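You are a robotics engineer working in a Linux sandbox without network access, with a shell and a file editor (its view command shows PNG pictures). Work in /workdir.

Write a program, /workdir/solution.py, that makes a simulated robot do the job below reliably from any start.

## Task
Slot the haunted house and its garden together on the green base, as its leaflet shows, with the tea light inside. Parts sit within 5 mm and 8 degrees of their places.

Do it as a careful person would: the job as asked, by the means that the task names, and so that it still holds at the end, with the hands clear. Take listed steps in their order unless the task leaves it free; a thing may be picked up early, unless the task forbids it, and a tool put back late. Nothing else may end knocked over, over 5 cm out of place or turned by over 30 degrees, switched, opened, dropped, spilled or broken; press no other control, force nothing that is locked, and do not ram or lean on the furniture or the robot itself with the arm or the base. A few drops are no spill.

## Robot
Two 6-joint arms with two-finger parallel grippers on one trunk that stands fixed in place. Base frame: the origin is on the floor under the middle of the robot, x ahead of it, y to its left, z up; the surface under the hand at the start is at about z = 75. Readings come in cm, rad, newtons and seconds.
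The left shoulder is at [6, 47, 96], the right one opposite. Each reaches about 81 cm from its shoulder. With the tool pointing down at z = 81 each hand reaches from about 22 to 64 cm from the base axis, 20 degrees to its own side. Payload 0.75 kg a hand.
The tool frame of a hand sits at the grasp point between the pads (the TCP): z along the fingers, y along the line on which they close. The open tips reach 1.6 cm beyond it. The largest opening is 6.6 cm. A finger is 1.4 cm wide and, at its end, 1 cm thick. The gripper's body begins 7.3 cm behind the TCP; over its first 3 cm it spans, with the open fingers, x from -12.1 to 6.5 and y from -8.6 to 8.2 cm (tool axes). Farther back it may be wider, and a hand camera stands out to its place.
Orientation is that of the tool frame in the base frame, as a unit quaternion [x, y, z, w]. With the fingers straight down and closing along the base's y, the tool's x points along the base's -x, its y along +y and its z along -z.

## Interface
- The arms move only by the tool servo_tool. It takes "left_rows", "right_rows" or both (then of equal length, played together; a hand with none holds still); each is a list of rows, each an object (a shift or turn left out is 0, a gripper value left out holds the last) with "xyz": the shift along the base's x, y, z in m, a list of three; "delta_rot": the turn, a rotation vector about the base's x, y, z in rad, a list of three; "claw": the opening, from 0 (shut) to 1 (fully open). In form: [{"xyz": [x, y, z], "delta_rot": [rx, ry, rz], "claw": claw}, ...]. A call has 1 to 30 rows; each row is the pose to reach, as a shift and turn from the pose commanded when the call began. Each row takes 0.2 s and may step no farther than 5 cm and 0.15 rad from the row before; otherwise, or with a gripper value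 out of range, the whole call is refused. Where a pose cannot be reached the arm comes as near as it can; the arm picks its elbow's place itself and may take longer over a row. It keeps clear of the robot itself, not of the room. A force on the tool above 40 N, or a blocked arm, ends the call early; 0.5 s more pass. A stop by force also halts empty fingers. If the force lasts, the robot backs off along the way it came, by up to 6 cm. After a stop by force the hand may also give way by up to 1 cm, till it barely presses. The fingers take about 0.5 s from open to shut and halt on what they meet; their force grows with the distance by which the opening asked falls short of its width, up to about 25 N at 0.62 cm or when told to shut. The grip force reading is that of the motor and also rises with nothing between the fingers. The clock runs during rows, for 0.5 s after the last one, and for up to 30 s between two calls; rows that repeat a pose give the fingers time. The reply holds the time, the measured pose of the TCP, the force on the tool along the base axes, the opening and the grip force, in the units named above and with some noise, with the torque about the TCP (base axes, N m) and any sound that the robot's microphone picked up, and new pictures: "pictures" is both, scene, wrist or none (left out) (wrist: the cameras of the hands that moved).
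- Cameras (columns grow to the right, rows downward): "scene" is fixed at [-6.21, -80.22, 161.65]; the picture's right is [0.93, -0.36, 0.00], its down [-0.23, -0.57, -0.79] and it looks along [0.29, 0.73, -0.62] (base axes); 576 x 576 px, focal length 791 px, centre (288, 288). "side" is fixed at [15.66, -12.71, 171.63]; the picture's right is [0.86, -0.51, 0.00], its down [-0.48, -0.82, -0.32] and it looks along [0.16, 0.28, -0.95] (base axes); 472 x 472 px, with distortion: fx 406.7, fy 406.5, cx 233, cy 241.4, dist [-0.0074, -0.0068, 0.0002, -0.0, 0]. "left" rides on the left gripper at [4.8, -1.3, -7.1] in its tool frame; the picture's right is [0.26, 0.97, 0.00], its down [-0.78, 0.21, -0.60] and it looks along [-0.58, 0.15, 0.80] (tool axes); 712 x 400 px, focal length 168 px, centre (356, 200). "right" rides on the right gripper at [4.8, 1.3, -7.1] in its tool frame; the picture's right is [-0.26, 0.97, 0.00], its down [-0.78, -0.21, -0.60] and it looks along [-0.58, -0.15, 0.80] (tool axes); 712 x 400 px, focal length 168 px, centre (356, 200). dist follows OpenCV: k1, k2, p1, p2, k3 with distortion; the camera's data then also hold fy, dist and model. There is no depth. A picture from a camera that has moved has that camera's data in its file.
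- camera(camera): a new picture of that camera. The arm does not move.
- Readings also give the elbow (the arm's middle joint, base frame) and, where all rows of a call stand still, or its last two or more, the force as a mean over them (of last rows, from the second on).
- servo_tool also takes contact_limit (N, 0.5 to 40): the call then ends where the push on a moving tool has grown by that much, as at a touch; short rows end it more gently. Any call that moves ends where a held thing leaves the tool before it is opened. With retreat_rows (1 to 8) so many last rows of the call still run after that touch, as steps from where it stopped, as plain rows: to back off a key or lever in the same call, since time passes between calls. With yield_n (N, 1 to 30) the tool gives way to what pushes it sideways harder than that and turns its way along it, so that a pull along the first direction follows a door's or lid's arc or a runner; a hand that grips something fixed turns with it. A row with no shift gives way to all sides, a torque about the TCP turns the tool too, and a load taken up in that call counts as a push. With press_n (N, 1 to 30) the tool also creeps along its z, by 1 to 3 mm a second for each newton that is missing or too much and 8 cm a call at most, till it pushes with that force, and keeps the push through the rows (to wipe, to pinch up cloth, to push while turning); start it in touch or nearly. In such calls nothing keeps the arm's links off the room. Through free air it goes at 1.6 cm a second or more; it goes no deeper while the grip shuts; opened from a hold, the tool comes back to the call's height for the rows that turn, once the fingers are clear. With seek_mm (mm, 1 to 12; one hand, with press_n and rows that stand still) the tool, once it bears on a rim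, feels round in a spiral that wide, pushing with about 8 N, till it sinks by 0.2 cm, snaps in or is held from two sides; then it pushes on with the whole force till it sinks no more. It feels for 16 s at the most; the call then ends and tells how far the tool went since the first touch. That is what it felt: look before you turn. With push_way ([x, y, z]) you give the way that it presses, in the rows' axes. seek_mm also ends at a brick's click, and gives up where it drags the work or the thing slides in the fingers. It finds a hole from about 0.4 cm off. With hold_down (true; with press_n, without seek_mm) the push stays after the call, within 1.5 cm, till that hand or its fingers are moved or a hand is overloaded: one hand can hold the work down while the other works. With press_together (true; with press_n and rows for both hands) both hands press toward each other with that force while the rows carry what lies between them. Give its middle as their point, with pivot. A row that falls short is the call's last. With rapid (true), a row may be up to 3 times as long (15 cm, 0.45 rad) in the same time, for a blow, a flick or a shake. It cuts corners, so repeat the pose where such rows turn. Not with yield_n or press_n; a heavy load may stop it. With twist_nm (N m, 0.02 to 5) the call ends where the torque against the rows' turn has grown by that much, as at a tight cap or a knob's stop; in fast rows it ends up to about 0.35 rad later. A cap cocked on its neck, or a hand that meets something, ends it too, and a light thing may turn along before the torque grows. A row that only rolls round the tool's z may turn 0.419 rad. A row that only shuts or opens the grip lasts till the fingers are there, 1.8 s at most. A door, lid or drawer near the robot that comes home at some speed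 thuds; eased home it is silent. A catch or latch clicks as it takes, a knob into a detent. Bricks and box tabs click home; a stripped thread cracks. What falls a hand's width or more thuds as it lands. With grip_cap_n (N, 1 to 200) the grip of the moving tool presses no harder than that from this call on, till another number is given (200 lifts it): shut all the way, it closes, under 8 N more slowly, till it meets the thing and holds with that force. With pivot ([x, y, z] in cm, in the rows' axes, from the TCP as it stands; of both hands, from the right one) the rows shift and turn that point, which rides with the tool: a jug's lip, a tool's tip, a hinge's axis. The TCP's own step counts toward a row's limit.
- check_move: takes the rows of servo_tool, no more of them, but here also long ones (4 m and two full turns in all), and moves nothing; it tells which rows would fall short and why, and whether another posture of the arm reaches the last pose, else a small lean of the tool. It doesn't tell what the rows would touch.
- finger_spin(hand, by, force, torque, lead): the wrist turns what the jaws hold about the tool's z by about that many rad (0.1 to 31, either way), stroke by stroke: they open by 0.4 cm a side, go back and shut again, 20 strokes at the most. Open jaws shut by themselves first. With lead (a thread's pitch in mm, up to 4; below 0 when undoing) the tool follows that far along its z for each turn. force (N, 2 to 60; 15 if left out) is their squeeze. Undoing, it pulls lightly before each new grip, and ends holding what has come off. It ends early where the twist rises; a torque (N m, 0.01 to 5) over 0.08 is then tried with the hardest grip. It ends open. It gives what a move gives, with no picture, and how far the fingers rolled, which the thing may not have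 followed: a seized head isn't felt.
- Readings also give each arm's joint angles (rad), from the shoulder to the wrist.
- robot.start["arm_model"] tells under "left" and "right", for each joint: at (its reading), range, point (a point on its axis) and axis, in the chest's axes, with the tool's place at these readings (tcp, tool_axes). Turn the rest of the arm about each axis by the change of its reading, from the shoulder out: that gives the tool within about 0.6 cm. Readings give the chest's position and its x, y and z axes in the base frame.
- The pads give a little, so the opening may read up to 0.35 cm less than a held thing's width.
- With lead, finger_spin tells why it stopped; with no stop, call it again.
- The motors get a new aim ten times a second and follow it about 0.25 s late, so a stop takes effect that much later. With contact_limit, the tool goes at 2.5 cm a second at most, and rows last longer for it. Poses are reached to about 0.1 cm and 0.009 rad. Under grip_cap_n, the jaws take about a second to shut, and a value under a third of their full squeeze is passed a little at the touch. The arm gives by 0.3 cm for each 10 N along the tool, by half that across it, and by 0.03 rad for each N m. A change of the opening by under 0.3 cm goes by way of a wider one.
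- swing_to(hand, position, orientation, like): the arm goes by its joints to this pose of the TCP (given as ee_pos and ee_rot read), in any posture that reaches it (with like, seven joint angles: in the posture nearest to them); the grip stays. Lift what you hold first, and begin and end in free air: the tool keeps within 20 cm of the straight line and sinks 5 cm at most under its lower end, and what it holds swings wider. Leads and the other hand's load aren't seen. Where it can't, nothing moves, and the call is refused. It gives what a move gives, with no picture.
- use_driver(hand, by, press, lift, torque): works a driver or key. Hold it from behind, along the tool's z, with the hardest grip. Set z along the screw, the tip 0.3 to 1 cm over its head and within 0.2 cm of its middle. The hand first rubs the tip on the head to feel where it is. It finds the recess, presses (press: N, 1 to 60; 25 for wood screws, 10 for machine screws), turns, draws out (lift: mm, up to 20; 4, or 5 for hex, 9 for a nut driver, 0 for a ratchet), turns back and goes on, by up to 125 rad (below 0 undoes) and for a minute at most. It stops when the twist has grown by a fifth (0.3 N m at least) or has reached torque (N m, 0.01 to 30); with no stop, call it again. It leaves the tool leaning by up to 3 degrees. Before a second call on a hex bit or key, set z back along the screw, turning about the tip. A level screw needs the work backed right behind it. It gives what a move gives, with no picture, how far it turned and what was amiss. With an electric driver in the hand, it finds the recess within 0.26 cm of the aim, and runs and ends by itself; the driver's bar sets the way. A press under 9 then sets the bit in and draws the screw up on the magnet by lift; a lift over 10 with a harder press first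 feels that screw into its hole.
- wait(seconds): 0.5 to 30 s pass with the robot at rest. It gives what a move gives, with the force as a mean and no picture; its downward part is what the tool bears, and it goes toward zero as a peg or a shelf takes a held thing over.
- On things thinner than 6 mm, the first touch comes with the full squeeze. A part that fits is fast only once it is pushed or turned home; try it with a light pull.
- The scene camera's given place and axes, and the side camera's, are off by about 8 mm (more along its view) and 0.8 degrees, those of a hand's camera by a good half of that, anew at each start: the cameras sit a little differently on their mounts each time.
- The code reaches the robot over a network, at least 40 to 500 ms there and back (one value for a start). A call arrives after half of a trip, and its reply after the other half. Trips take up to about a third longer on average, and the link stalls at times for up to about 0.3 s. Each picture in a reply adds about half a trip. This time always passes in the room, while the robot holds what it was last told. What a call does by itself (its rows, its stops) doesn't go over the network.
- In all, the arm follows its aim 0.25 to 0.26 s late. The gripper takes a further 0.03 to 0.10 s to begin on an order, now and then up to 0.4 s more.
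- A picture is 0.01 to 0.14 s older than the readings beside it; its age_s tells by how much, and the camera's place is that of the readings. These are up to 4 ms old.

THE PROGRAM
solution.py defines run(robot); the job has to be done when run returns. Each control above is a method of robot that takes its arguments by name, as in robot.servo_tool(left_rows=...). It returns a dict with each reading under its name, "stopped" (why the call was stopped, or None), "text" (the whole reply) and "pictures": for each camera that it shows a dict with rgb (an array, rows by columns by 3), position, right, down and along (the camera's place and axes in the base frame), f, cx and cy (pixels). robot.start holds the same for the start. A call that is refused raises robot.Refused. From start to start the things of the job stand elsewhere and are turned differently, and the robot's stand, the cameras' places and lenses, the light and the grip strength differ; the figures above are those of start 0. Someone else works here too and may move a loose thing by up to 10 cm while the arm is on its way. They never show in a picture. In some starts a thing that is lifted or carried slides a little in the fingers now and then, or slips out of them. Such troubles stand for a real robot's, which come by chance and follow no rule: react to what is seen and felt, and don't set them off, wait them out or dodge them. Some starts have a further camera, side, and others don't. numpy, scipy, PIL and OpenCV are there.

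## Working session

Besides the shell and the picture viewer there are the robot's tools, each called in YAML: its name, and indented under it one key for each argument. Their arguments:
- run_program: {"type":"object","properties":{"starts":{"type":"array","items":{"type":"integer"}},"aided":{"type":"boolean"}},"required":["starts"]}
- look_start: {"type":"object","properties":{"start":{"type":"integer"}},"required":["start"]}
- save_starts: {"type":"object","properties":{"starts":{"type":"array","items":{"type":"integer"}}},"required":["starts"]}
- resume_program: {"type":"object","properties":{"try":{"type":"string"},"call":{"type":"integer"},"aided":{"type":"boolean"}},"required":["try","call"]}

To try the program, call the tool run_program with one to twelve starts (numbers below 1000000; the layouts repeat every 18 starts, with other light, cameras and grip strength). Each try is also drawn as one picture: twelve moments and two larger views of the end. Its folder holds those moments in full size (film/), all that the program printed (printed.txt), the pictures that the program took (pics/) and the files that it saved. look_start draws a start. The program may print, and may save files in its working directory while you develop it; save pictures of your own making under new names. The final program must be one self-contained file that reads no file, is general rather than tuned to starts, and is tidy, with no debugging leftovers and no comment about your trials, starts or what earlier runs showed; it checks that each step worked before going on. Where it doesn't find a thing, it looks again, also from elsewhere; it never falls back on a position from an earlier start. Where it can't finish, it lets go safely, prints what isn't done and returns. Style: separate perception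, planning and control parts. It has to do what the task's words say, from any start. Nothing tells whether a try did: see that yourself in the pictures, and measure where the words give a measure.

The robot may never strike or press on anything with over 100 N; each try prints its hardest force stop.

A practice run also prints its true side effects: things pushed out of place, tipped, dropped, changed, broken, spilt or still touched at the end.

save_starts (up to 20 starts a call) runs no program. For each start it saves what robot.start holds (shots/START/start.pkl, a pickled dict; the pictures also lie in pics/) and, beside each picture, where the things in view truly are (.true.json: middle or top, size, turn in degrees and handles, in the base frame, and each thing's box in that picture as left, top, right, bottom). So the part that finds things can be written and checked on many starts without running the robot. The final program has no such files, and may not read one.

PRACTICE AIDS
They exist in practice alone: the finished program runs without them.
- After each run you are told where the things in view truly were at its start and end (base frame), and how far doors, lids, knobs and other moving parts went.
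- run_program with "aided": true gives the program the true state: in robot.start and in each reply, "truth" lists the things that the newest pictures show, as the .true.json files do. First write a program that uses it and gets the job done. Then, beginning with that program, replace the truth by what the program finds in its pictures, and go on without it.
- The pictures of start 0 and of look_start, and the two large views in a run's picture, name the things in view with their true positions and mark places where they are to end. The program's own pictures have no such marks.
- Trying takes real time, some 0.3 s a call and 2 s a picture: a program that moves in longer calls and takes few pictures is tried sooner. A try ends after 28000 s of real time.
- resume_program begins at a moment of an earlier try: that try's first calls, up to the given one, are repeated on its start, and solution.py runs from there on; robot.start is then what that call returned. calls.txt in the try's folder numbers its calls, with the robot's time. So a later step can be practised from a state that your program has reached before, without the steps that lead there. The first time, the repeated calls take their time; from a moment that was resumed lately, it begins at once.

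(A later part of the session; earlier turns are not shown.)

```bash
cd /workdir; cat dev/src/m5*.py
```

```text
# ==================================================================================================
# The job
# ==================================================================================================

LEAFLET_BY_RACK = pose(15.8, 24.1, -BOARD)
PUMPKINS = ("first pumpkin", "second pumpkin")
LOOSE = ("roof", "tea light", *PUMPKINS)
UNDER_ROOF = tuple(STEPS)[:5]
ATTEMPTS = 8
MOST_KNOCKS = 3
OUTLOOKS = {"right": ((31, -16), (46, -14), (36, -28), (36, -4)), "left": ((31, 26), (44, 24), (38, 12), (30, 40))}

AT_TIPS = pose(*TIP)
GRASP_TOLERANCE = spread((0.2, 0.12, 0.15), (1.5, 3, 1.5))
PLATE_TOLERANCE = spread((0.07, 0.12, 0.22), (1.2, 1.5, 1.0))
ROUND_TOLERANCE = spread((0.08, 0.08, 0.22), (2.5, 2.5, 30))
HOVER = 0.5
FEELING, SEATING = 8.0, 12.0
PULL, PULL_ON_BASE = 9.0, 5.5


def deviation(name, first, second):
    """The distance in cm and the angle in degrees between two poses of a part, apart from its symmetry."""
    shape = SHAPES[name]
    distance = np.linalg.norm(apply(first, shape.centre) - apply(second, shape.centre))
    if shape.round:
        return distance, angle_between(first[:3, 2], second[:3, 2])
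    return distance, min(np.degrees(np.linalg.norm(to_twist(inverse(first @ spin) @ second)[3:]))
                         for spin in spins(name))


def spans(name, grip, gap):
    """Whether shut fingers stand far enough apart to hold a part."""
    return gap > max(hold_of(name, grip).width - 0.9, 0.07)


class Job:
    """Puts the kit together, part by part, and checks each move in the pictures of both hands."""

    def __init__(self, robot):
        self.world = World(robot.start)
        self.arms = Arms(robot, self.world)
        self.views, self.sightings = [], {}
        self.stations = {name: [] for name in SHAPES}
        self.failed, self.jammed = [], []

    # ---- Looking -----------------------------------------------------------------------------

    def look(self, *sides, focus=None):
        """Takes pictures and updates the world from them, also for what was moved, the part in focus last."""
        world = self.world
        self.views, self.sightings = self.arms.pictures(sides), {name: [] for name in [*SHAPES, *SIDES]}
        for view in self.views:
            track(world, view, view.side)
        if "base" in world.local:
            self.sightings["base"] = track_base(world, self.views)
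        for view in self.views:
            for name in [*world.things(), other(view.side)]:
                if name not in (focus, "base") and world.parent.get(name) not in SIDES:
                    self.sightings[name].append(track(world, view, name))
        for name in ("base", *LOOSE):
            seen = pooled(self.sightings[name])
            if seen.amount > 12 * SHAPES[name].radius and seen.share < 0.33 and world.parent[name] is None:
                find(world, self.views, name, world.centre(name), least=CLEAR)
        if focus:
            self.sightings[focus] = [track(world, view, focus) for view in self.views]

    def confirm(self, name):
        """Whether the newest views show a thing. One that they don't show clearly is sought in them anew."""
        world, sightings = self.world, self.sightings[name]
        if any(sighting.clear for sighting in sightings):
            return True
        least = max([0.45] + [sighting.share for sighting in sightings if sighting])
        guess = world.parent[name], world.local[name]
        return find(world, self.views, name, world.centre(name), [guess], least) or any(sightings)

    def look_at_load(self, name, *sides):
        """Measures how a part sits in the fingers."""
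        self.check_load(name)
        self.look(*sides)
        return measure_grip(self.world, self.views, name)

    def overhead(self, side, x, y, height=104.0):
        """Takes a hand high above a spot, or as near to it as the arm reaches."""
        chain, spot = self.world.chains[side], np.array([x, y, height])
        while (joints := reachable(chain, moved(HAND_DOWN, spot))) is None:
            spot += 0.08 * (chain.forward(parking(chain))[:3, 3] - spot)
        self.go(side, joints, MAX_GAP)

    def calibrate(self, side):
        """Finds how a hand's camera sits, from pictures of the fingers against one background or another."""
        for spot in OUTLOOKS[side]:
            self.overhead(side, *spot)
            views = []
            for gap in (1.5, 4.0, MAX_GAP):
                self.arms.grip(side, gap)
                views += self.arms.pictures([side])
            if fit_mount(self.world, views):
                return

    def survey(self):
        """Finds the boards, the leaflet and the loose parts, and calibrates the arms on the way."""
        world, views = self.world, []
        for side in OUTLOOKS:
            self.calibrate(side)
        for spots in zip(*OUTLOOKS.values()):
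            for side, spot in zip(OUTLOOKS, spots):
                self.overhead(side, *spot)
            self.look(*SIDES)
            views += self.views
            for name in BOARDS:
                if name not in world.local:
                    find(world, views[-4:], name)
            if all(name in world.local for name in BOARDS) and len(views) > 2:
                break
        else:
            raise Setback("the base and the racks were not all found")
        world.put("leaflet", None, world.frame("garden rack") @ LEAFLET_BY_RACK, spread((0.5, 0.5, 0.05), (0.1, 0.3, 0.7)))
        for view in views:
            track(world, view, "leaflet")
        for name in LOOSE:
            find(world, views[-4:], name)
        for name in LOOSE:
            if name not in world.local:
                self.search(name)
            elif name in PUMPKINS:
                self.search(name, world.centre(name))

    def views_of(self, spot, distances):
        """Looks at a spot from two sides with a free hand."""
        world, views = self.world, []
        free = [side for side in SIDES if not world.held(side)]
        for side in sorted(free * 2, key=lambda side: np.linalg.norm(world.chains[side].shoulder - spot)):
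            taken = [world.frame(eye(view.side), view)[:3, 3] for view in views]
            if len(views) < 2 and (joints := search_viewpoint(world, side, spot, taken, distances)) is not None:
                self.go(side, joints, MAX_GAP)
                self.look(side)
                views += self.views
        return views

    def guesses(self, name):
        """The (parent, pose) at which a thing is believed to be, or was lately."""
        world = self.world
        present = [(world.parent[name], world.local[name])] if name in world.local else []
        return [*present, *self.stations[name][-2:], *([RACKED[name]] if name in RACKED else [])]

    def inspect(self, name, spot):
        """Whether a close look shows a thing near a spot."""
        views = self.views_of(spot, (15, 19, 26) if SHAPES[name].radius < 4 else (24, 29))
        return bool(views) and find(self.world, views, name, spot, self.guesses(name))

    def search(self, name, last=None):
        """Looks for a thing where it last was, and then all over the bench. Returns whether it is found.

        What is seen from afar has to pass a close look, or else it is noted as a decoy.
        """
        world, decoys = self.world, []
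        spots = [apply(world.frame(board), (x, y, 0)) for board, x, y in (
            ("base", 12, 2), ("garden rack", -12, 0), ("garden rack", 9, -8), ("garden rack", 12, 12),
            ("garden rack", -8, -10), ("wall rack", 9, -6), ("base", -6, 0), ("wall rack", -9, 0))]
        if last is not None:
            if self.inspect(name, last):
                return True
            decoys.append(last)
            spots.sort(key=lambda spot: np.linalg.norm((spot - last)[:2]))
        for spot in spots:
            views = self.views_of(spot, (24, 29))
            while views and len(decoys) < 6 and find(world, views, name, None, self.guesses(name), decoys=decoys):
                seen = world.centre(name)
                if self.inspect(name, seen):
                    return True
                decoys.append(seen)
        return False

    # ---- Moving ------------------------------------------------------------------------------

    def go(self, side, joints, gap=None):
        """Takes an arm through free air to these joints; the other arm makes way if it has to."""
        world = self.world
        if joints is None:
            raise Setback("the place is out of reach")
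        traveller = Traveller(world, side, gap)
        unhindered = Traveller(world, side, gap, with_other_arm=False).clearance(joints)
        stations = traveller.route(joints) if traveller.clearance(joints) >= min(unhindered, FREE) else None
        if stations is None:
            self.send_off(other(side))
            stations = Traveller(world, side, gap).any_route(joints)
        if stations is None or not self.arms.travel(side, stations, gap):
            raise Setback("the arm did not get through")

    def park(self, side, way=Traveller.route):
        """Takes an arm out of the other's way. Returns whether it got there."""
        stations = way(Traveller(self.world, side), parking(self.world.chains[side]))
        return stations is not None and self.arms.travel(side, stations)

    def send_off(self, side):
        """Parks an arm, after the other one if that hems it in."""
        if not self.park(side):
            self.park(other(side))
            if not self.park(side, Traveller.any_route):
                raise Setback("the arm could not make way")

    def make_room(self, side, tool):
        """Sends the other arm off if it is near a pose that this one is about to take."""
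        world, joints = self.world, self.world.chains[side].solve(tool)
        if joints is None:
            raise Setback("the place is out of reach")
        obstacles = Obstacles(world.supposing(side, joints), other(side))
        if obstacles.clearance(world.true_joints(other(side)), world.gaps[other(side)]) < FREE - 0.5:
            self.send_off(other(side))

    def withdraw(self, side, least=0.0, slanting=False):
        """Lifts a hand into free air, straight up or slanting away from what is near."""
        world = self.world
        start, traveller = world.frame(side), Traveller(world, side, with_other_arm=False)
        joints = traveller.free_above(start, least, traveller.slant(start) if slanting else 0)
        if joints is not None:
            top = world.chains[side].forward(joints)
            if top[2, 3] - start[2, 3] > 0.2:
                self.arms.line(side, top)

    def in_fingers(self, name):
        side = self.world.parent[name]
        return side in SIDES and spans(name, inverse(self.world.local[name]), self.world.gaps[side])

    def check_load(self, name):
        if not self.in_fingers(name):
            raise Setback("it is not in the fingers")

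    # ---- Taking ------------------------------------------------------------------------------

    def take(self, name, transfer):
        """Brings the fingers round a part, shuts them and lifts it clear."""
        world, arms, side = self.world, self.arms, transfer.side
        source, centre = world.frame(name), world.centre(name)
        planned, gap = transfer.source @ transfer.grip, opening(name, transfer.grip)

        def tool():
            if SHAPES[name].round:
                return moved(planned, world.centre(name) - centre)
            return world.frame(name) @ inverse(source) @ planned

        def watch_part():
            if world.parent[name] is None:
                lay(world, name, world.frame(name), 0.2, 2)
            self.look(side, focus=name)
            if not self.confirm(name):
                raise Setback("it is not where it was")
            distance, angle = deviation(name, world.frame(name), source)
            if distance > 1.0 or angle > 14:
                raise Setback("it lies otherwise than it did")

        self.make_room(side, planned)
        self.go(side, Traveller(world, side, gap, False).free_above(planned, 2), gap)
        watch_part()
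        top = apply(world.frame(name), SHAPES[name].corners)[:, 2].max() - apply(tool(), TIP)[2]
        arms.settle(side, moved(tool(), (top + 0.6) * UP), AT_TIPS, 2 * GRASP_TOLERANCE, 3)
        if not arms.line(side, tool(), 0.5, contact_limit=15):
            raise Setback("the fingers met something")
        if world.parent[name] is None:
            watch_part()
        if arms.settle(side, tool(), AT_TIPS, GRASP_TOLERANCE) > 3:
            raise Setback("the fingers did not get round it")
        self.stations[name].append((world.parent[name], world.local[name]))
        if edgewise(name, transfer.grip):
            arms.touch_down(side, 0.6, FEELING - 2)
        arms.grip(side, 0)
        if not spans(name, transfer.grip, world.gaps[side]) or world.gaps[side] > hold_of(name, transfer.grip).width + 0.5:
            arms.grip(side, gap)
            raise Setback("the fingers did not shut on it")
        arms.relax(side)
        pull = PULL_ON_BASE if world.parent[name] == "base" else PULL
        self.enter_grip(name, side)
        if not arms.draw_out(side, 1.6, pull):
            arms.grip(side, gap)
            world.put(name, *self.stations[name][-1], spread(0.2, 2))
            raise Setback("it sticks")
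        self.withdraw(side)

    def enter_grip(self, name, side):
        """Notes that the fingers hold a part, which they have drawn into their middle."""
        world = self.world
        world.attach(name, side)
        hold = hold_of(name, inverse(world.local[name]))
        world.local[name] = moved(world.local[name], [0, -apply(world.local[name], (0, hold.y, hold.z))[1], 0])
        world.loosen(name, spread((0.1, 0.04, 0.1), (1.5, 3, 1.5)), pinch_frame(world, name))

    # ---- Putting -----------------------------------------------------------------------------

    def put(self, name, place):
        """Carries the held part to a place, feels it in and lets it go."""
        way = Descent(self.world, name, place)
        self.make_room(way.side, way.tool(0))
        self.go(way.side, way.top)
        self.check_load(name)
        self.watch(way)
        for entry, floor in zip(place.entries, [*(entry + 1.0 for entry in place.entries[1:]), None]):
            self.thread(way, entry, floor)
        if place.final and name in UNSTEADY:
            self.true_up(way)
        self.release(name, way.side, place)

    def watch(self, way):
        """Brings the other hand's camera to where it sees a held part above its entry."""
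        world, helper = self.world, other(way.side)
        twins = [world.supposing(way.side, way.joints(height)) for height in (way.place.entries[0], 0)]
        obstacles = Obstacles(world, helper)
        for twin in twins:
            obstacles.add_arm(twin, way.side)
        for joints in best_viewpoints(twins[0], helper, way.name, obstacles)[:4]:
            stations = Traveller(world, helper, MAX_GAP).route(joints)
            if stations is not None and self.arms.travel(helper, stations, MAX_GAP):
                return
        if not self.park(helper, Traveller.any_route):
            raise Setback("the other arm could not make way")

    def thread(self, way, entry, floor):
        """Takes the part through an entry, down to a height or else home. After a miss it aims anew."""
        world, arms = self.world, self.arms
        for attempt, aside in enumerate((0, 0, 0.17, -0.17)):
            way.aside = aside
            self.line_up(way, entry)
            self.enter(way, entry)
            self.lower(way, floor, FEELING + attempt)
            way.aside = 0.0
            if way.height() < floor + 0.4 if floor else self.sits(way):
                return
            arms.relax(way.side)
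            arms.line(way.side, moved(world.frame(way.side), (entry + 1.0 - way.height()) * UP), 0.5)
        self.jammed.append(way.place)
        raise Setback("it does not go in")

    def line_up(self, way, entry):
        """Brings the part to just above an entry, by turns of looking and correcting."""
        world, arms, name, side, place = self.world, self.arms, way.name, way.side, way.place
        tolerance = (ROUND_TOLERANCE if SHAPES[name].round else PLATE_TOLERANCE) * (1 if entry else 2)
        board, before, chain = "base" if place.final else place.parent, place.frame(world), world.chains[side]
        for attempt in range(5):
            if not self.look_at_load(name, *([side] if attempt % 2 else [other(side), side])) and attempt > 1:
                raise Setback("it is not seen in the fingers")
            if entry == place.entries[0] and deviation(name, world.local[name], way.grip)[1] > 12:
                raise Setback("it has turned in the fingers")
            if not self.confirm(board):
                self.withdraw(side)
                self.search(board, world.centre(board))
                raise Setback("its place was not seen")
            if np.linalg.norm((place.frame(world) - before)[:3, 3]) > 1.5:
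                raise Setback("its place has moved")
            aim = chain.forward(chain.swung(way.joints(entry), HOVER))
            miss = arms.miss(side, aim, way.foot())
            if np.linalg.norm(miss[:2]) > 0.7 or np.abs(miss / tolerance)[3:].max() > 4:
                arms.settle(side, way.tool(max(way.height(), entry + 1.0)), way.foot(), 3 * tolerance, 2)
            left = arms.settle(side, aim, way.foot(), tolerance, 5, entry > 0)
            if left < 1.5 and np.abs(miss / tolerance).max() < 4:
                return

    def enter(self, way, entry):
        """Dips the part to the level of an entry and, unless it is in, takes out the drift of the dip."""
        arms, side = self.arms, way.side
        for _ in range(3):
            above = way.height() - entry
            if above < 0.2 or not arms.dip(side, above + 0.1, contact_limit=8):
                break
        if entry and way.height() > entry - 0.3 and arms.push(side) < FEELING - 2:
            inward = unit((self.world.chains[side].shoulder - self.world.centre(way.name)) * [1, 1, 0])
            window = spread((0.13, 0.13 if SHAPES[way.name].round else 0.19, 0.25), (4, 4, 3))
            arms.settle(side, moved(way.tool(way.height()), 0.05 * inward), way.foot(), window, 4)

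    def lower(self, way, floor, force):
        """Lowers the part in short steps till it is at a height, or resists with about this force."""
        arms, side = self.arms, way.side
        start, top = self.world.frame(side), way.height()
        height, aimed, progress = top, top, 1.0
        while height > (floor + 0.25 if floor else -0.8) and height - aimed < 1.2:
            seating = way.name not in UNSTEADY and height < min(0.45, way.place.entries[-1] / 2)
            step = ((SEATING if seating else force) - arms.push(side)) / STIFFNESS
            if step < 0.15 and progress < 0.1:
                return
            aimed -= np.clip(step, 0.15, 0.45)
            free = arms.line(side, moved(start, (aimed - top) * UP), 0.45, True, contact_limit=15)
            self.check_load(way.name)
            height, progress = way.height(), height - way.height()
            if not free:
                return

    def sits(self, way):
        """Whether the held part is home. The push may have shifted the base and the parts near it a little."""
        world, name = self.world, way.name
        world.loosen("base", spread((0.05, 0.05, 0.005), (0.01, 0.01, 0.2)))
        for part in contents(world, "base"):
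            if np.linalg.norm(world.centre(part) - world.centre(name)) < 9:
                world.loosen(part, JOSTLED)
        self.look_at_load(name, other(way.side), way.side)
        home, shape = way.place.frame(world), SHAPES[name]
        distance, angle = deviation(name, world.frame(name), home)
        across = apply(inverse(home) @ world.frame(name), (0, 0, shape.foot[1] / 2))[0] * (shape.kind == "plate")
        return way.height() < 0.3 and distance < 0.65 and abs(across) < 0.3 and angle < (14 if shape.round else 8)

    def true_up(self, way):
        """Draws the roof, or the bat and the roof with it, to the middle of the play along the ridge."""
        world, arms, name, side = self.world, self.arms, way.name, way.side
        for _ in range(3):
            middle = apply(world.frame("base") @ STEPS[name], SHAPES[name].centre)
            ridge = world.frame("base")[:3, 0]
            miss = (middle - world.centre(name)) @ ridge
            if abs(miss) < 0.17:
                return
            arms.relax(side)
            arms.settle(side, moved(world.frame(side), miss * ridge + 0.05 * UP), AT_TIPS, spread(0.11, 2), 3)
            if "roof" in contents(world, "base"):
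                world.loosen("roof", 2 * JOSTLED)
            self.look_at_load(name, other(side), side)

    def release(self, name, side, place):
        """Opens the fingers, draws them off and checks that the part stays."""
        world, arms = self.world, self.arms
        board = "base" if place.final else place.parent
        seat = world.within(place.parent, board) @ place.local
        self.stations[name].append((board, seat))
        arms.relax(side)
        arms.grip(side, opening(name, inverse(world.local[name]), releasing=True))
        world.put(name, board, seat, spread(0.15, 4 if SHAPES[name].round else 2))
        self.withdraw(side, 1.0, slanting=True)
        self.look(other(side), side, focus=name)
        if not self.confirm(name):
            raise Setback("it did not stay where it was put")
        if place.final and self.in_place(name):
            world.put(name, board, seat if SHAPES[name].round else world.within(name, board), SEATED)

    # ---- The steps ---------------------------------------------------------------------------

    def in_place(self, name):
        if name not in self.world.local or self.world.parent[name] in SIDES:
            return False
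        distance, angle = deviation(name, self.world.within(name, "base"), STEPS[name])
        return distance < 0.46 and angle < (20 if name in PUMPKINS else 7.5)

    def advance(self, name, aside=False):
        """Moves a part one leg on: to its place, to where it can be gripped anew, or aside."""
        world = self.world
        if world.parent[name] not in SIDES:
            self.jammed.clear()
            transfer = plan_transfer(world, name, self.failed, (), aside and built_up(world, name))
            if transfer is None:
                raise Setback("no grip was found for it")
            self.failed.append((transfer.side, transfer.grip))
            self.take(name, transfer)
        self.look_at_load(name, world.parent[name])
        transfer = plan_transfer(world, name, (), self.jammed, aside and built_up(world, name))
        if transfer is None:
            raise Setback("no way was found to put it down")
        self.put(name, transfer.place)
        self.failed.clear()

    def recover(self, name):
        """Lifts the hands clear and finds out where a part is. Returns whether that is known."""
        world, last = self.world, None
        held = name in world.local and self.in_fingers(name)
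        if name in world.local:
            last = world.centre(name)
            if world.parent[name] in SIDES and not held:
                last[2] = ground(world, last)[0]
                world.forget(name)
        for side in SIDES:
            self.withdraw(side)
        return held or self.search(name, last) or self.search(name)

    def fit(self, name, unsure=False, aside=False):
        """Takes a part to its place or aside, and starts afresh after a setback. Returns whether it got there."""
        self.failed.clear()
        for _ in range(ATTEMPTS):
            if self.arms.knocks >= MOST_KNOCKS:
                print(f"{name}: the arms keep meeting things, so it is left")
                break
            try:
                if (unsure or name not in self.world.local or name in PUMPKINS) and not self.recover(name):
                    print(f"{name}: it was not found")
                    break
                if not self.in_place(name):
                    self.advance(name, aside)
                if aside or self.in_place(name):
                    return True
                unsure = False
            except Setback as setback:
                print(f"{name}: {setback}")
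                unsure = True
        self.let_go(name)
        return False

    def review(self, names):
        """Looks at the house from several sides. Returns those of the parts that don't show in their places.

        The roof hides much of the walls, and bears witness for them by sitting right.
        """
        world, sightings, taken = self.world, {name: [] for name in names}, []
        for side in SIDES * 2:
            joints = search_viewpoint(world, side, apply(world.frame("base"), (0, 0, 5)), taken, (22, 27))
            if joints is not None:
                self.go(side, joints, MAX_GAP)
                self.look(side)
                taken.append(world.frame(eye(side))[:3, 3])
                for name in names:
                    sightings[name] += self.sightings[name]
        shown = [name for name in names if any(sightings[name]) and self.in_place(name)]
        hidden = UNDER_ROOF if "roof" in shown else ("tea light",)
        return [name for name in names if name not in (*shown, *hidden)]

    def pair_pumpkins(self):
        """Gives the left hole to the pumpkin that lies nearer to the left arm."""
        world = self.world
        if all(name in world.local for name in PUMPKINS):
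            first, second = (np.linalg.norm(world.centre(name) - world.chains["left"].shoulder) for name in PUMPKINS)
            if second < first:
                world.swap(*PUMPKINS)

    def let_go(self, name):
        """Sets a part that is still held down on a free spot, and lifts the hands clear."""
        world, arms = self.world, self.arms
        if name in world.local and (side := world.parent[name]) in SIDES:
            with contextlib.suppress(Setback):
                self.go(side, above_free_spot(world, name))
            lowest = apply(world.frame(name), SHAPES[name].corners)[:, 2].min()
            arms.line(side, moved(world.frame(side), (TABLE_Z - lowest) * UP), 0.5, contact_limit=8)
            arms.grip(side, opening(name, inverse(world.local[name]), releasing=True))
            world.attach(name, None)
        for side in SIDES:
            self.withdraw(side)

    def run(self):
        world, done = self.world, []
        try:
            self.survey()
            self.pair_pumpkins()
            for name in PUMPKINS:
                if name in world.local and hemmed_in(world, name):
                    self.fit(name, aside=True)
            for name in STEPS:
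                if NEEDS.get(name) in (None, *done) and self.fit(name):
                    done.append(name)
            for name in self.review(done):
                print(f"{name}: it does not show in its place")
                done.remove(name)
                if NEEDS.get(name) in (None, *done) and self.fit(name, unsure=True):
                    done.append(name)
            for side in SIDES:
                self.send_off(side)
        except Setback as setback:
            print(setback)
        left = [name for name in STEPS if name not in done]
        print("Not done: " + ", ".join(left) if left else "All parts are in their places.")


def run(robot):
    Job(robot).run()
```

```bash
cd /workdir; cat dev/src/m4*.py; cat dev/x31.py
```

```text
# ==================================================================================================
# Control
# ==================================================================================================

DEAD_BAND = np.array([4.6, 13.0, 6.2, 2.6, 2.3, 5.3]) / 1000
SCATTER = np.array([2.2, 2.5, 3.0, 2.2, 2.6, 3.2]) / 1000
ENCODER_STEP = 0.00153
ROW_SHIFT, ROW_TURN, ROWS_PER_CALL = 3.5, 0.125, 21
STIFFNESS = 12.0
HARDEST_PUSH = 13.0


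class Arms:
    """Moves the arms through joint angles, and takes up the play of each joint as it reverses.

    `aim` holds the readings at which an arm would rest if nothing touched it, and `play` how far each
    joint's command stands off that.
    """

    def __init__(self, robot, world):
        self.robot, self.world, self.reply = robot, world, robot.start
        self.aim = dict(world.joints)
        self.play = {side: np.zeros(6) for side in SIDES}
        self.knocks = 0

    def _call(self, **arguments):
        try:
            self.reply = self.robot.servo_tool(**arguments)
        except self.robot.Refused as refusal:
            raise Setback(f"a move was refused ({refusal})") from refusal
        self.world.read(self.reply)
        return self.reply

    def pictures(self, sides):
        """Views of the hands' cameras, with the arms at rest."""
        reply = self._call(pictures="wrist", **{side + "_rows": [{"xyz": [0, 0, 0]}] for side in sides})
        self.world.age()
        return [View(self.world, side, reply["pictures"][side]) for side in sides]

    def push(self, side):
        """The force in N with which a hand presses down, the joints' friction included."""
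        return self.reply[side + "_wrist_force"][2]

    def grip(self, side, gap):
        self._call(**{side + "_rows": [{"xyz": [0, 0, 0], "claw": gap / MAX_GAP}] * 2})

    def _send(self, side, commands, gap=None, **options):
        """Plays commanded joints, from the present ones on. Returns whether nothing stopped the arm."""
        chain, tools = self.world.chains[side], []
        for last, command in zip(commands, commands[1:]):
            step = to_twist(inverse(chain.forward(last)) @ chain.forward(command))
            count = int(max(np.linalg.norm(step[:3]) / 4.2, np.linalg.norm(step[3:]) / 0.14)) + 1
            tools += [chain.forward(joints) for joints in np.linspace(last, command, count + 1)[1:]]
        origin = chain.forward(commands[0])
        for first in range(0, len(tools), ROWS_PER_CALL):
            batch = tools[first:first + ROWS_PER_CALL]
            rows = [{"xyz": list((tool - origin)[:3, 3] / 100),
                     "delta_rot": list(to_twist(tool @ inverse(origin))[3:])} for tool in batch]
            if gap is not None:
                rows[0]["claw"] = gap / MAX_GAP
            if self._call(**{side + "_rows": rows}, **options)["stopped"]:
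                return False
            origin = batch[-1]
        return True

    def follow(self, side, path, gap=None, pressing=False, **options):
        """Takes an arm through true joints, one for each row. Returns whether nothing stopped it.

        When pressing, the arm is taken to stand off its aim by contact rather than by friction.
        """
        before, play = self.world.joints[side], self.play[side]
        aim = self.aim[side] if pressing else before
        commands = [aim + play]
        for joints in path - self.world.error(side):
            moving = np.abs(joints - aim) > 0.45 * ENCODER_STEP
            play = np.where(moving, np.sign(joints - aim) * DEAD_BAND, play)
            aim = np.where(moving, joints, aim)
            commands.append(aim + play)
        done = self._send(side, commands, gap, **options)
        after = self.world.joints[side]
        if not pressing:
            stuck = np.abs(after - before) < 1.5 * ENCODER_STEP
            play = np.where(stuck, np.clip(commands[-1] - after, -DEAD_BAND, DEAD_BAND), play)
        self.aim[side] = aim if pressing and done and "short by" not in self.reply["text"] else after
        self.play[side] = play if done else np.zeros(6)
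        return done

    def relax(self, side):
        """Takes the push off an arm, so that nothing springs when the fingers open."""
        self._send(side, [self.aim[side] + self.play[side], self.world.joints[side]])
        self.aim[side], self.play[side] = self.world.joints[side], np.zeros(6)

    def travel(self, side, stations, gap=None):
        """Goes through stations in joint space at an even pace, and ends gently."""
        chain, last, path = self.world.chains[side], self.world.true_joints(side), []
        for station in stations:
            tools = [chain.forward(joints) for joints in np.linspace(last, station, 25)]
            steps = np.array([to_twist(inverse(first) @ second) for first, second in zip(tools, tools[1:])])
            rows = 24 * (np.linalg.norm(steps.reshape(-1, 2, 3), axis=2) / [ROW_SHIFT, ROW_TURN]).max()
            if rows > 0.02:
                path += list(np.linspace(last, station, int(rows) + 2)[1:])
            last = station
        path = path or [last]
        if len(path) > 2:
            path.insert(-1, 0.3 * path[-2] + 0.7 * path[-1])
        for rows in (path, [last]):
            if not self.follow(side, rows, gap):
                self.knocks += 1
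                break
            if (miss := np.linalg.norm(self.miss(side, chain.forward(last))[:3])) < 2.5 or miss > 5:
                return miss < 2.5
        return False

    def line(self, side, tool, pace=1.0, pressing=False, **options):
        """Moves the tool straight to a pose, by `pace` cm a row."""
        chain = self.world.chains[side]
        start = chain.forward(self.aim[side] + self.world.error(side)) if pressing else self.world.frame(side)
        step = to_twist(inverse(start) @ tool)
        count = int(max(np.linalg.norm(step[:3]) / pace, np.linalg.norm(step[3:]) / 0.06)) + 1
        path = [chain.solve(start @ from_twist(step * share)) for share in np.linspace(0, 1, count + 1)[1:]]
        return all(joints is not None for joints in path) and self.follow(side, path, None, pressing, **options)

    def touch_down(self, side, most, force):
        """Lowers the tool in short steps, by so much at most, till it presses with about this force."""
        start = self.world.frame(side)
        for depth in np.arange(0.2, most + 0.1, 0.2):
            if self.push(side) < force:
                self.line(side, moved(start, -depth * UP), pressing=True)

    def draw_out(self, side, height, most):
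        """Lifts what a hand grips and, if that takes more than the `most` force, rocks it to and fro.

        Returns whether it came free; if not, the hand is back where it was.
        """
        start = self.world.frame(side)
        for aside in (0, 0.4, -0.4, 0.8, -0.8):
            self.line(side, moved(start, height * UP + aside * start[:3, 1]), 0.4, pressing=True)
            if self.push(side) > -most or self.world.frame(side)[2, 3] > start[2, 3] + 0.7 * height:
                return True
        self.line(side, start, 0.4, pressing=True)
        self.relax(side)
        return False

    def miss(self, side, tool, about=np.eye(4)):
        """The twist that is left to a tool pose, in a frame that rides with the tool."""
        return to_twist(inverse(self.world.frame(side) @ about) @ tool @ about)

    def dip(self, side, depth, **options):
        """Lowers the tool by the shoulder alone, so that no other joint adds its scatter."""
        return self.follow(side, [self.world.chains[side].swung(self.world.true_joints(side), -depth)], **options)

    def _correction(self, side, miss, effect):
        """The turns that best remove a miss, given that each joint that moves adds some scatter."""
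        options = []
        for chosen in itertools.product((0, 1), repeat=6):
            used = effect * chosen
            turns = np.linalg.solve(used.T @ used + np.eye(6) / 0.15 ** 2, used.T @ miss)
            scatter = SCATTER * np.where(turns * self.play[side] < 0, 1.4, 1)
            options.append((((used @ turns - miss) ** 2).sum() + ((used * scatter) ** 2).sum(), turns))
        return min(options, key=lambda option: option[0])[1]

    def settle(self, side, tool, about, tolerance, tries=4, dipping=False):
        """Corrects by the joint readings. Returns the miss that is left, in units of the tolerance.

        Before dipping, a miss along the arc of the shoulder counts by its height alone.
        """
        world = self.world
        for attempt in range(tries + 1):
            miss, scale = self.miss(side, tool, about), np.diag(1 / tolerance)
            effect = adjoint(inverse(world.frame(side) @ about)) @ world.chains[side].twists(world.true_joints(side))
            if dipping:
                scale[:, 2] -= (np.arange(6) != 2) * effect[:, 1] / effect[2, 1] / tolerance
            left = np.abs(scale @ miss).max()
            if attempt and self.push(side) > HARDEST_PUSH:
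                self.relax(side)
                return np.inf
            if left < 1 or attempt == tries:
                return left
            if np.linalg.norm(miss[:3]) > 0.8 or np.linalg.norm(miss[3:]) > 0.1:
                self.line(side, tool, 0.7)
            else:
                turns = self._correction(side, scale @ miss, scale @ effect)
                if not turns.any():
                    return left
                self.follow(side, [world.true_joints(side) + turns])
job.survey()
class Halt(Exception): pass
def reach(name):
    tr = plan_transfer(world, name)
    last = {}
    g0, s0 = arms.grip, arms.settle
    def g(side, gap):
        if gap == 0: raise Halt
        return g0(side, gap)
    def s(side, tool, *a, **k): last['T'] = tool; return s0(side, tool, *a, **k)
    arms.grip, arms.settle = g, s
    try: job.take(name, tr)
    except Halt: pass
    finally: del arms.grip, arms.settle
    return tr.side, last['T']
def truth(name, side):
    arms._call(pictures='scene', **{side + '_rows': [{'xyz': [0, 0, 0]}]})
    return np.array([[*t['centre'], t['yaw'], t.get('tilt', 0)] for t in _S['truth'] if name.split()[0] in t['name']][0])
rng = np.random.default_rng(1)
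def trial(name, side, T, mode, t0):
    aim = T @ pose(*TIP) @ from_twist(rng.standard_normal(6) * spread((0.1, 0.07, 0.05), (0.5, 0.5, 0.5))) @ pose(*-TIP)
    arms.line(side, moved(aim, 0.7 * UP)); arms.line(side, aim, 0.5)
    arms.settle(side, aim, AT_TIPS, GRASP_TOLERANCE)
    m = arms.miss(side, T, AT_TIPS); a = world.frame(side)
    if mode == 'full': arms.grip(side, 0)
    else: arms._call(grip_cap_n=mode, **{side + '_rows': [{'xyz': [0, 0, 0], 'claw': 0}] * 2})
    d = to_twist(inverse(a) @ world.frame(side)); f = arms.reply[side + '_gripper_force']; gp = world.gaps[side]
    arms.relax(side); b = world.frame(side); f2 = arms.reply[side + '_gripper_force']
    arms.line(side, moved(b, 0.6 * UP), 0.4, pressing=True); pull = arms.push(side); rise = world.frame(side)[2, 3] - b[2, 3]; f3 = arms.reply[side + '_gripper_force']
    stuck = pull < -5.3
    t1 = truth(name, side) - t0 if stuck else ''
    arms.line(side, moved(b, -0.3 * UP), 0.4, pressing=True); arms.relax(side)
    arms._call(grip_cap_n=200, **{side + '_rows': [{'xyz': [0, 0, 0], 'claw': 1.9 / 6.6}] * 2})
    t2 = truth(name, side) - t0 if stuck else ''
    say(f"XX {name[:4]} {mode} dy {-m[1]:.2f} r {-np.degrees(m[3]):.1f} y {-np.degrees(m[5]):.1f} mv {d[1]:.2f} g {f} {f2} {f3} {gp} pull {pull} rise {rise:.2f} {'STUCK' if stuck else ''} {t1} {t2}")
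    return stuck and abs(t2[0]) > 0.25 or gp < 0.1
for name in ('moon', 'forked tree'):
    side, T = reach(name); t0 = truth(name, side); say('XX at', name, side, t0); bad = 0
    for k in range(24):
        bad += trial(name, side, T, (10, 10, 'full')[k % 3] if k < 15 else 'full', t0)
        if bad > 2: break
    say('XX end', truth(name, side) - t0)
    job.withdraw(side)
```

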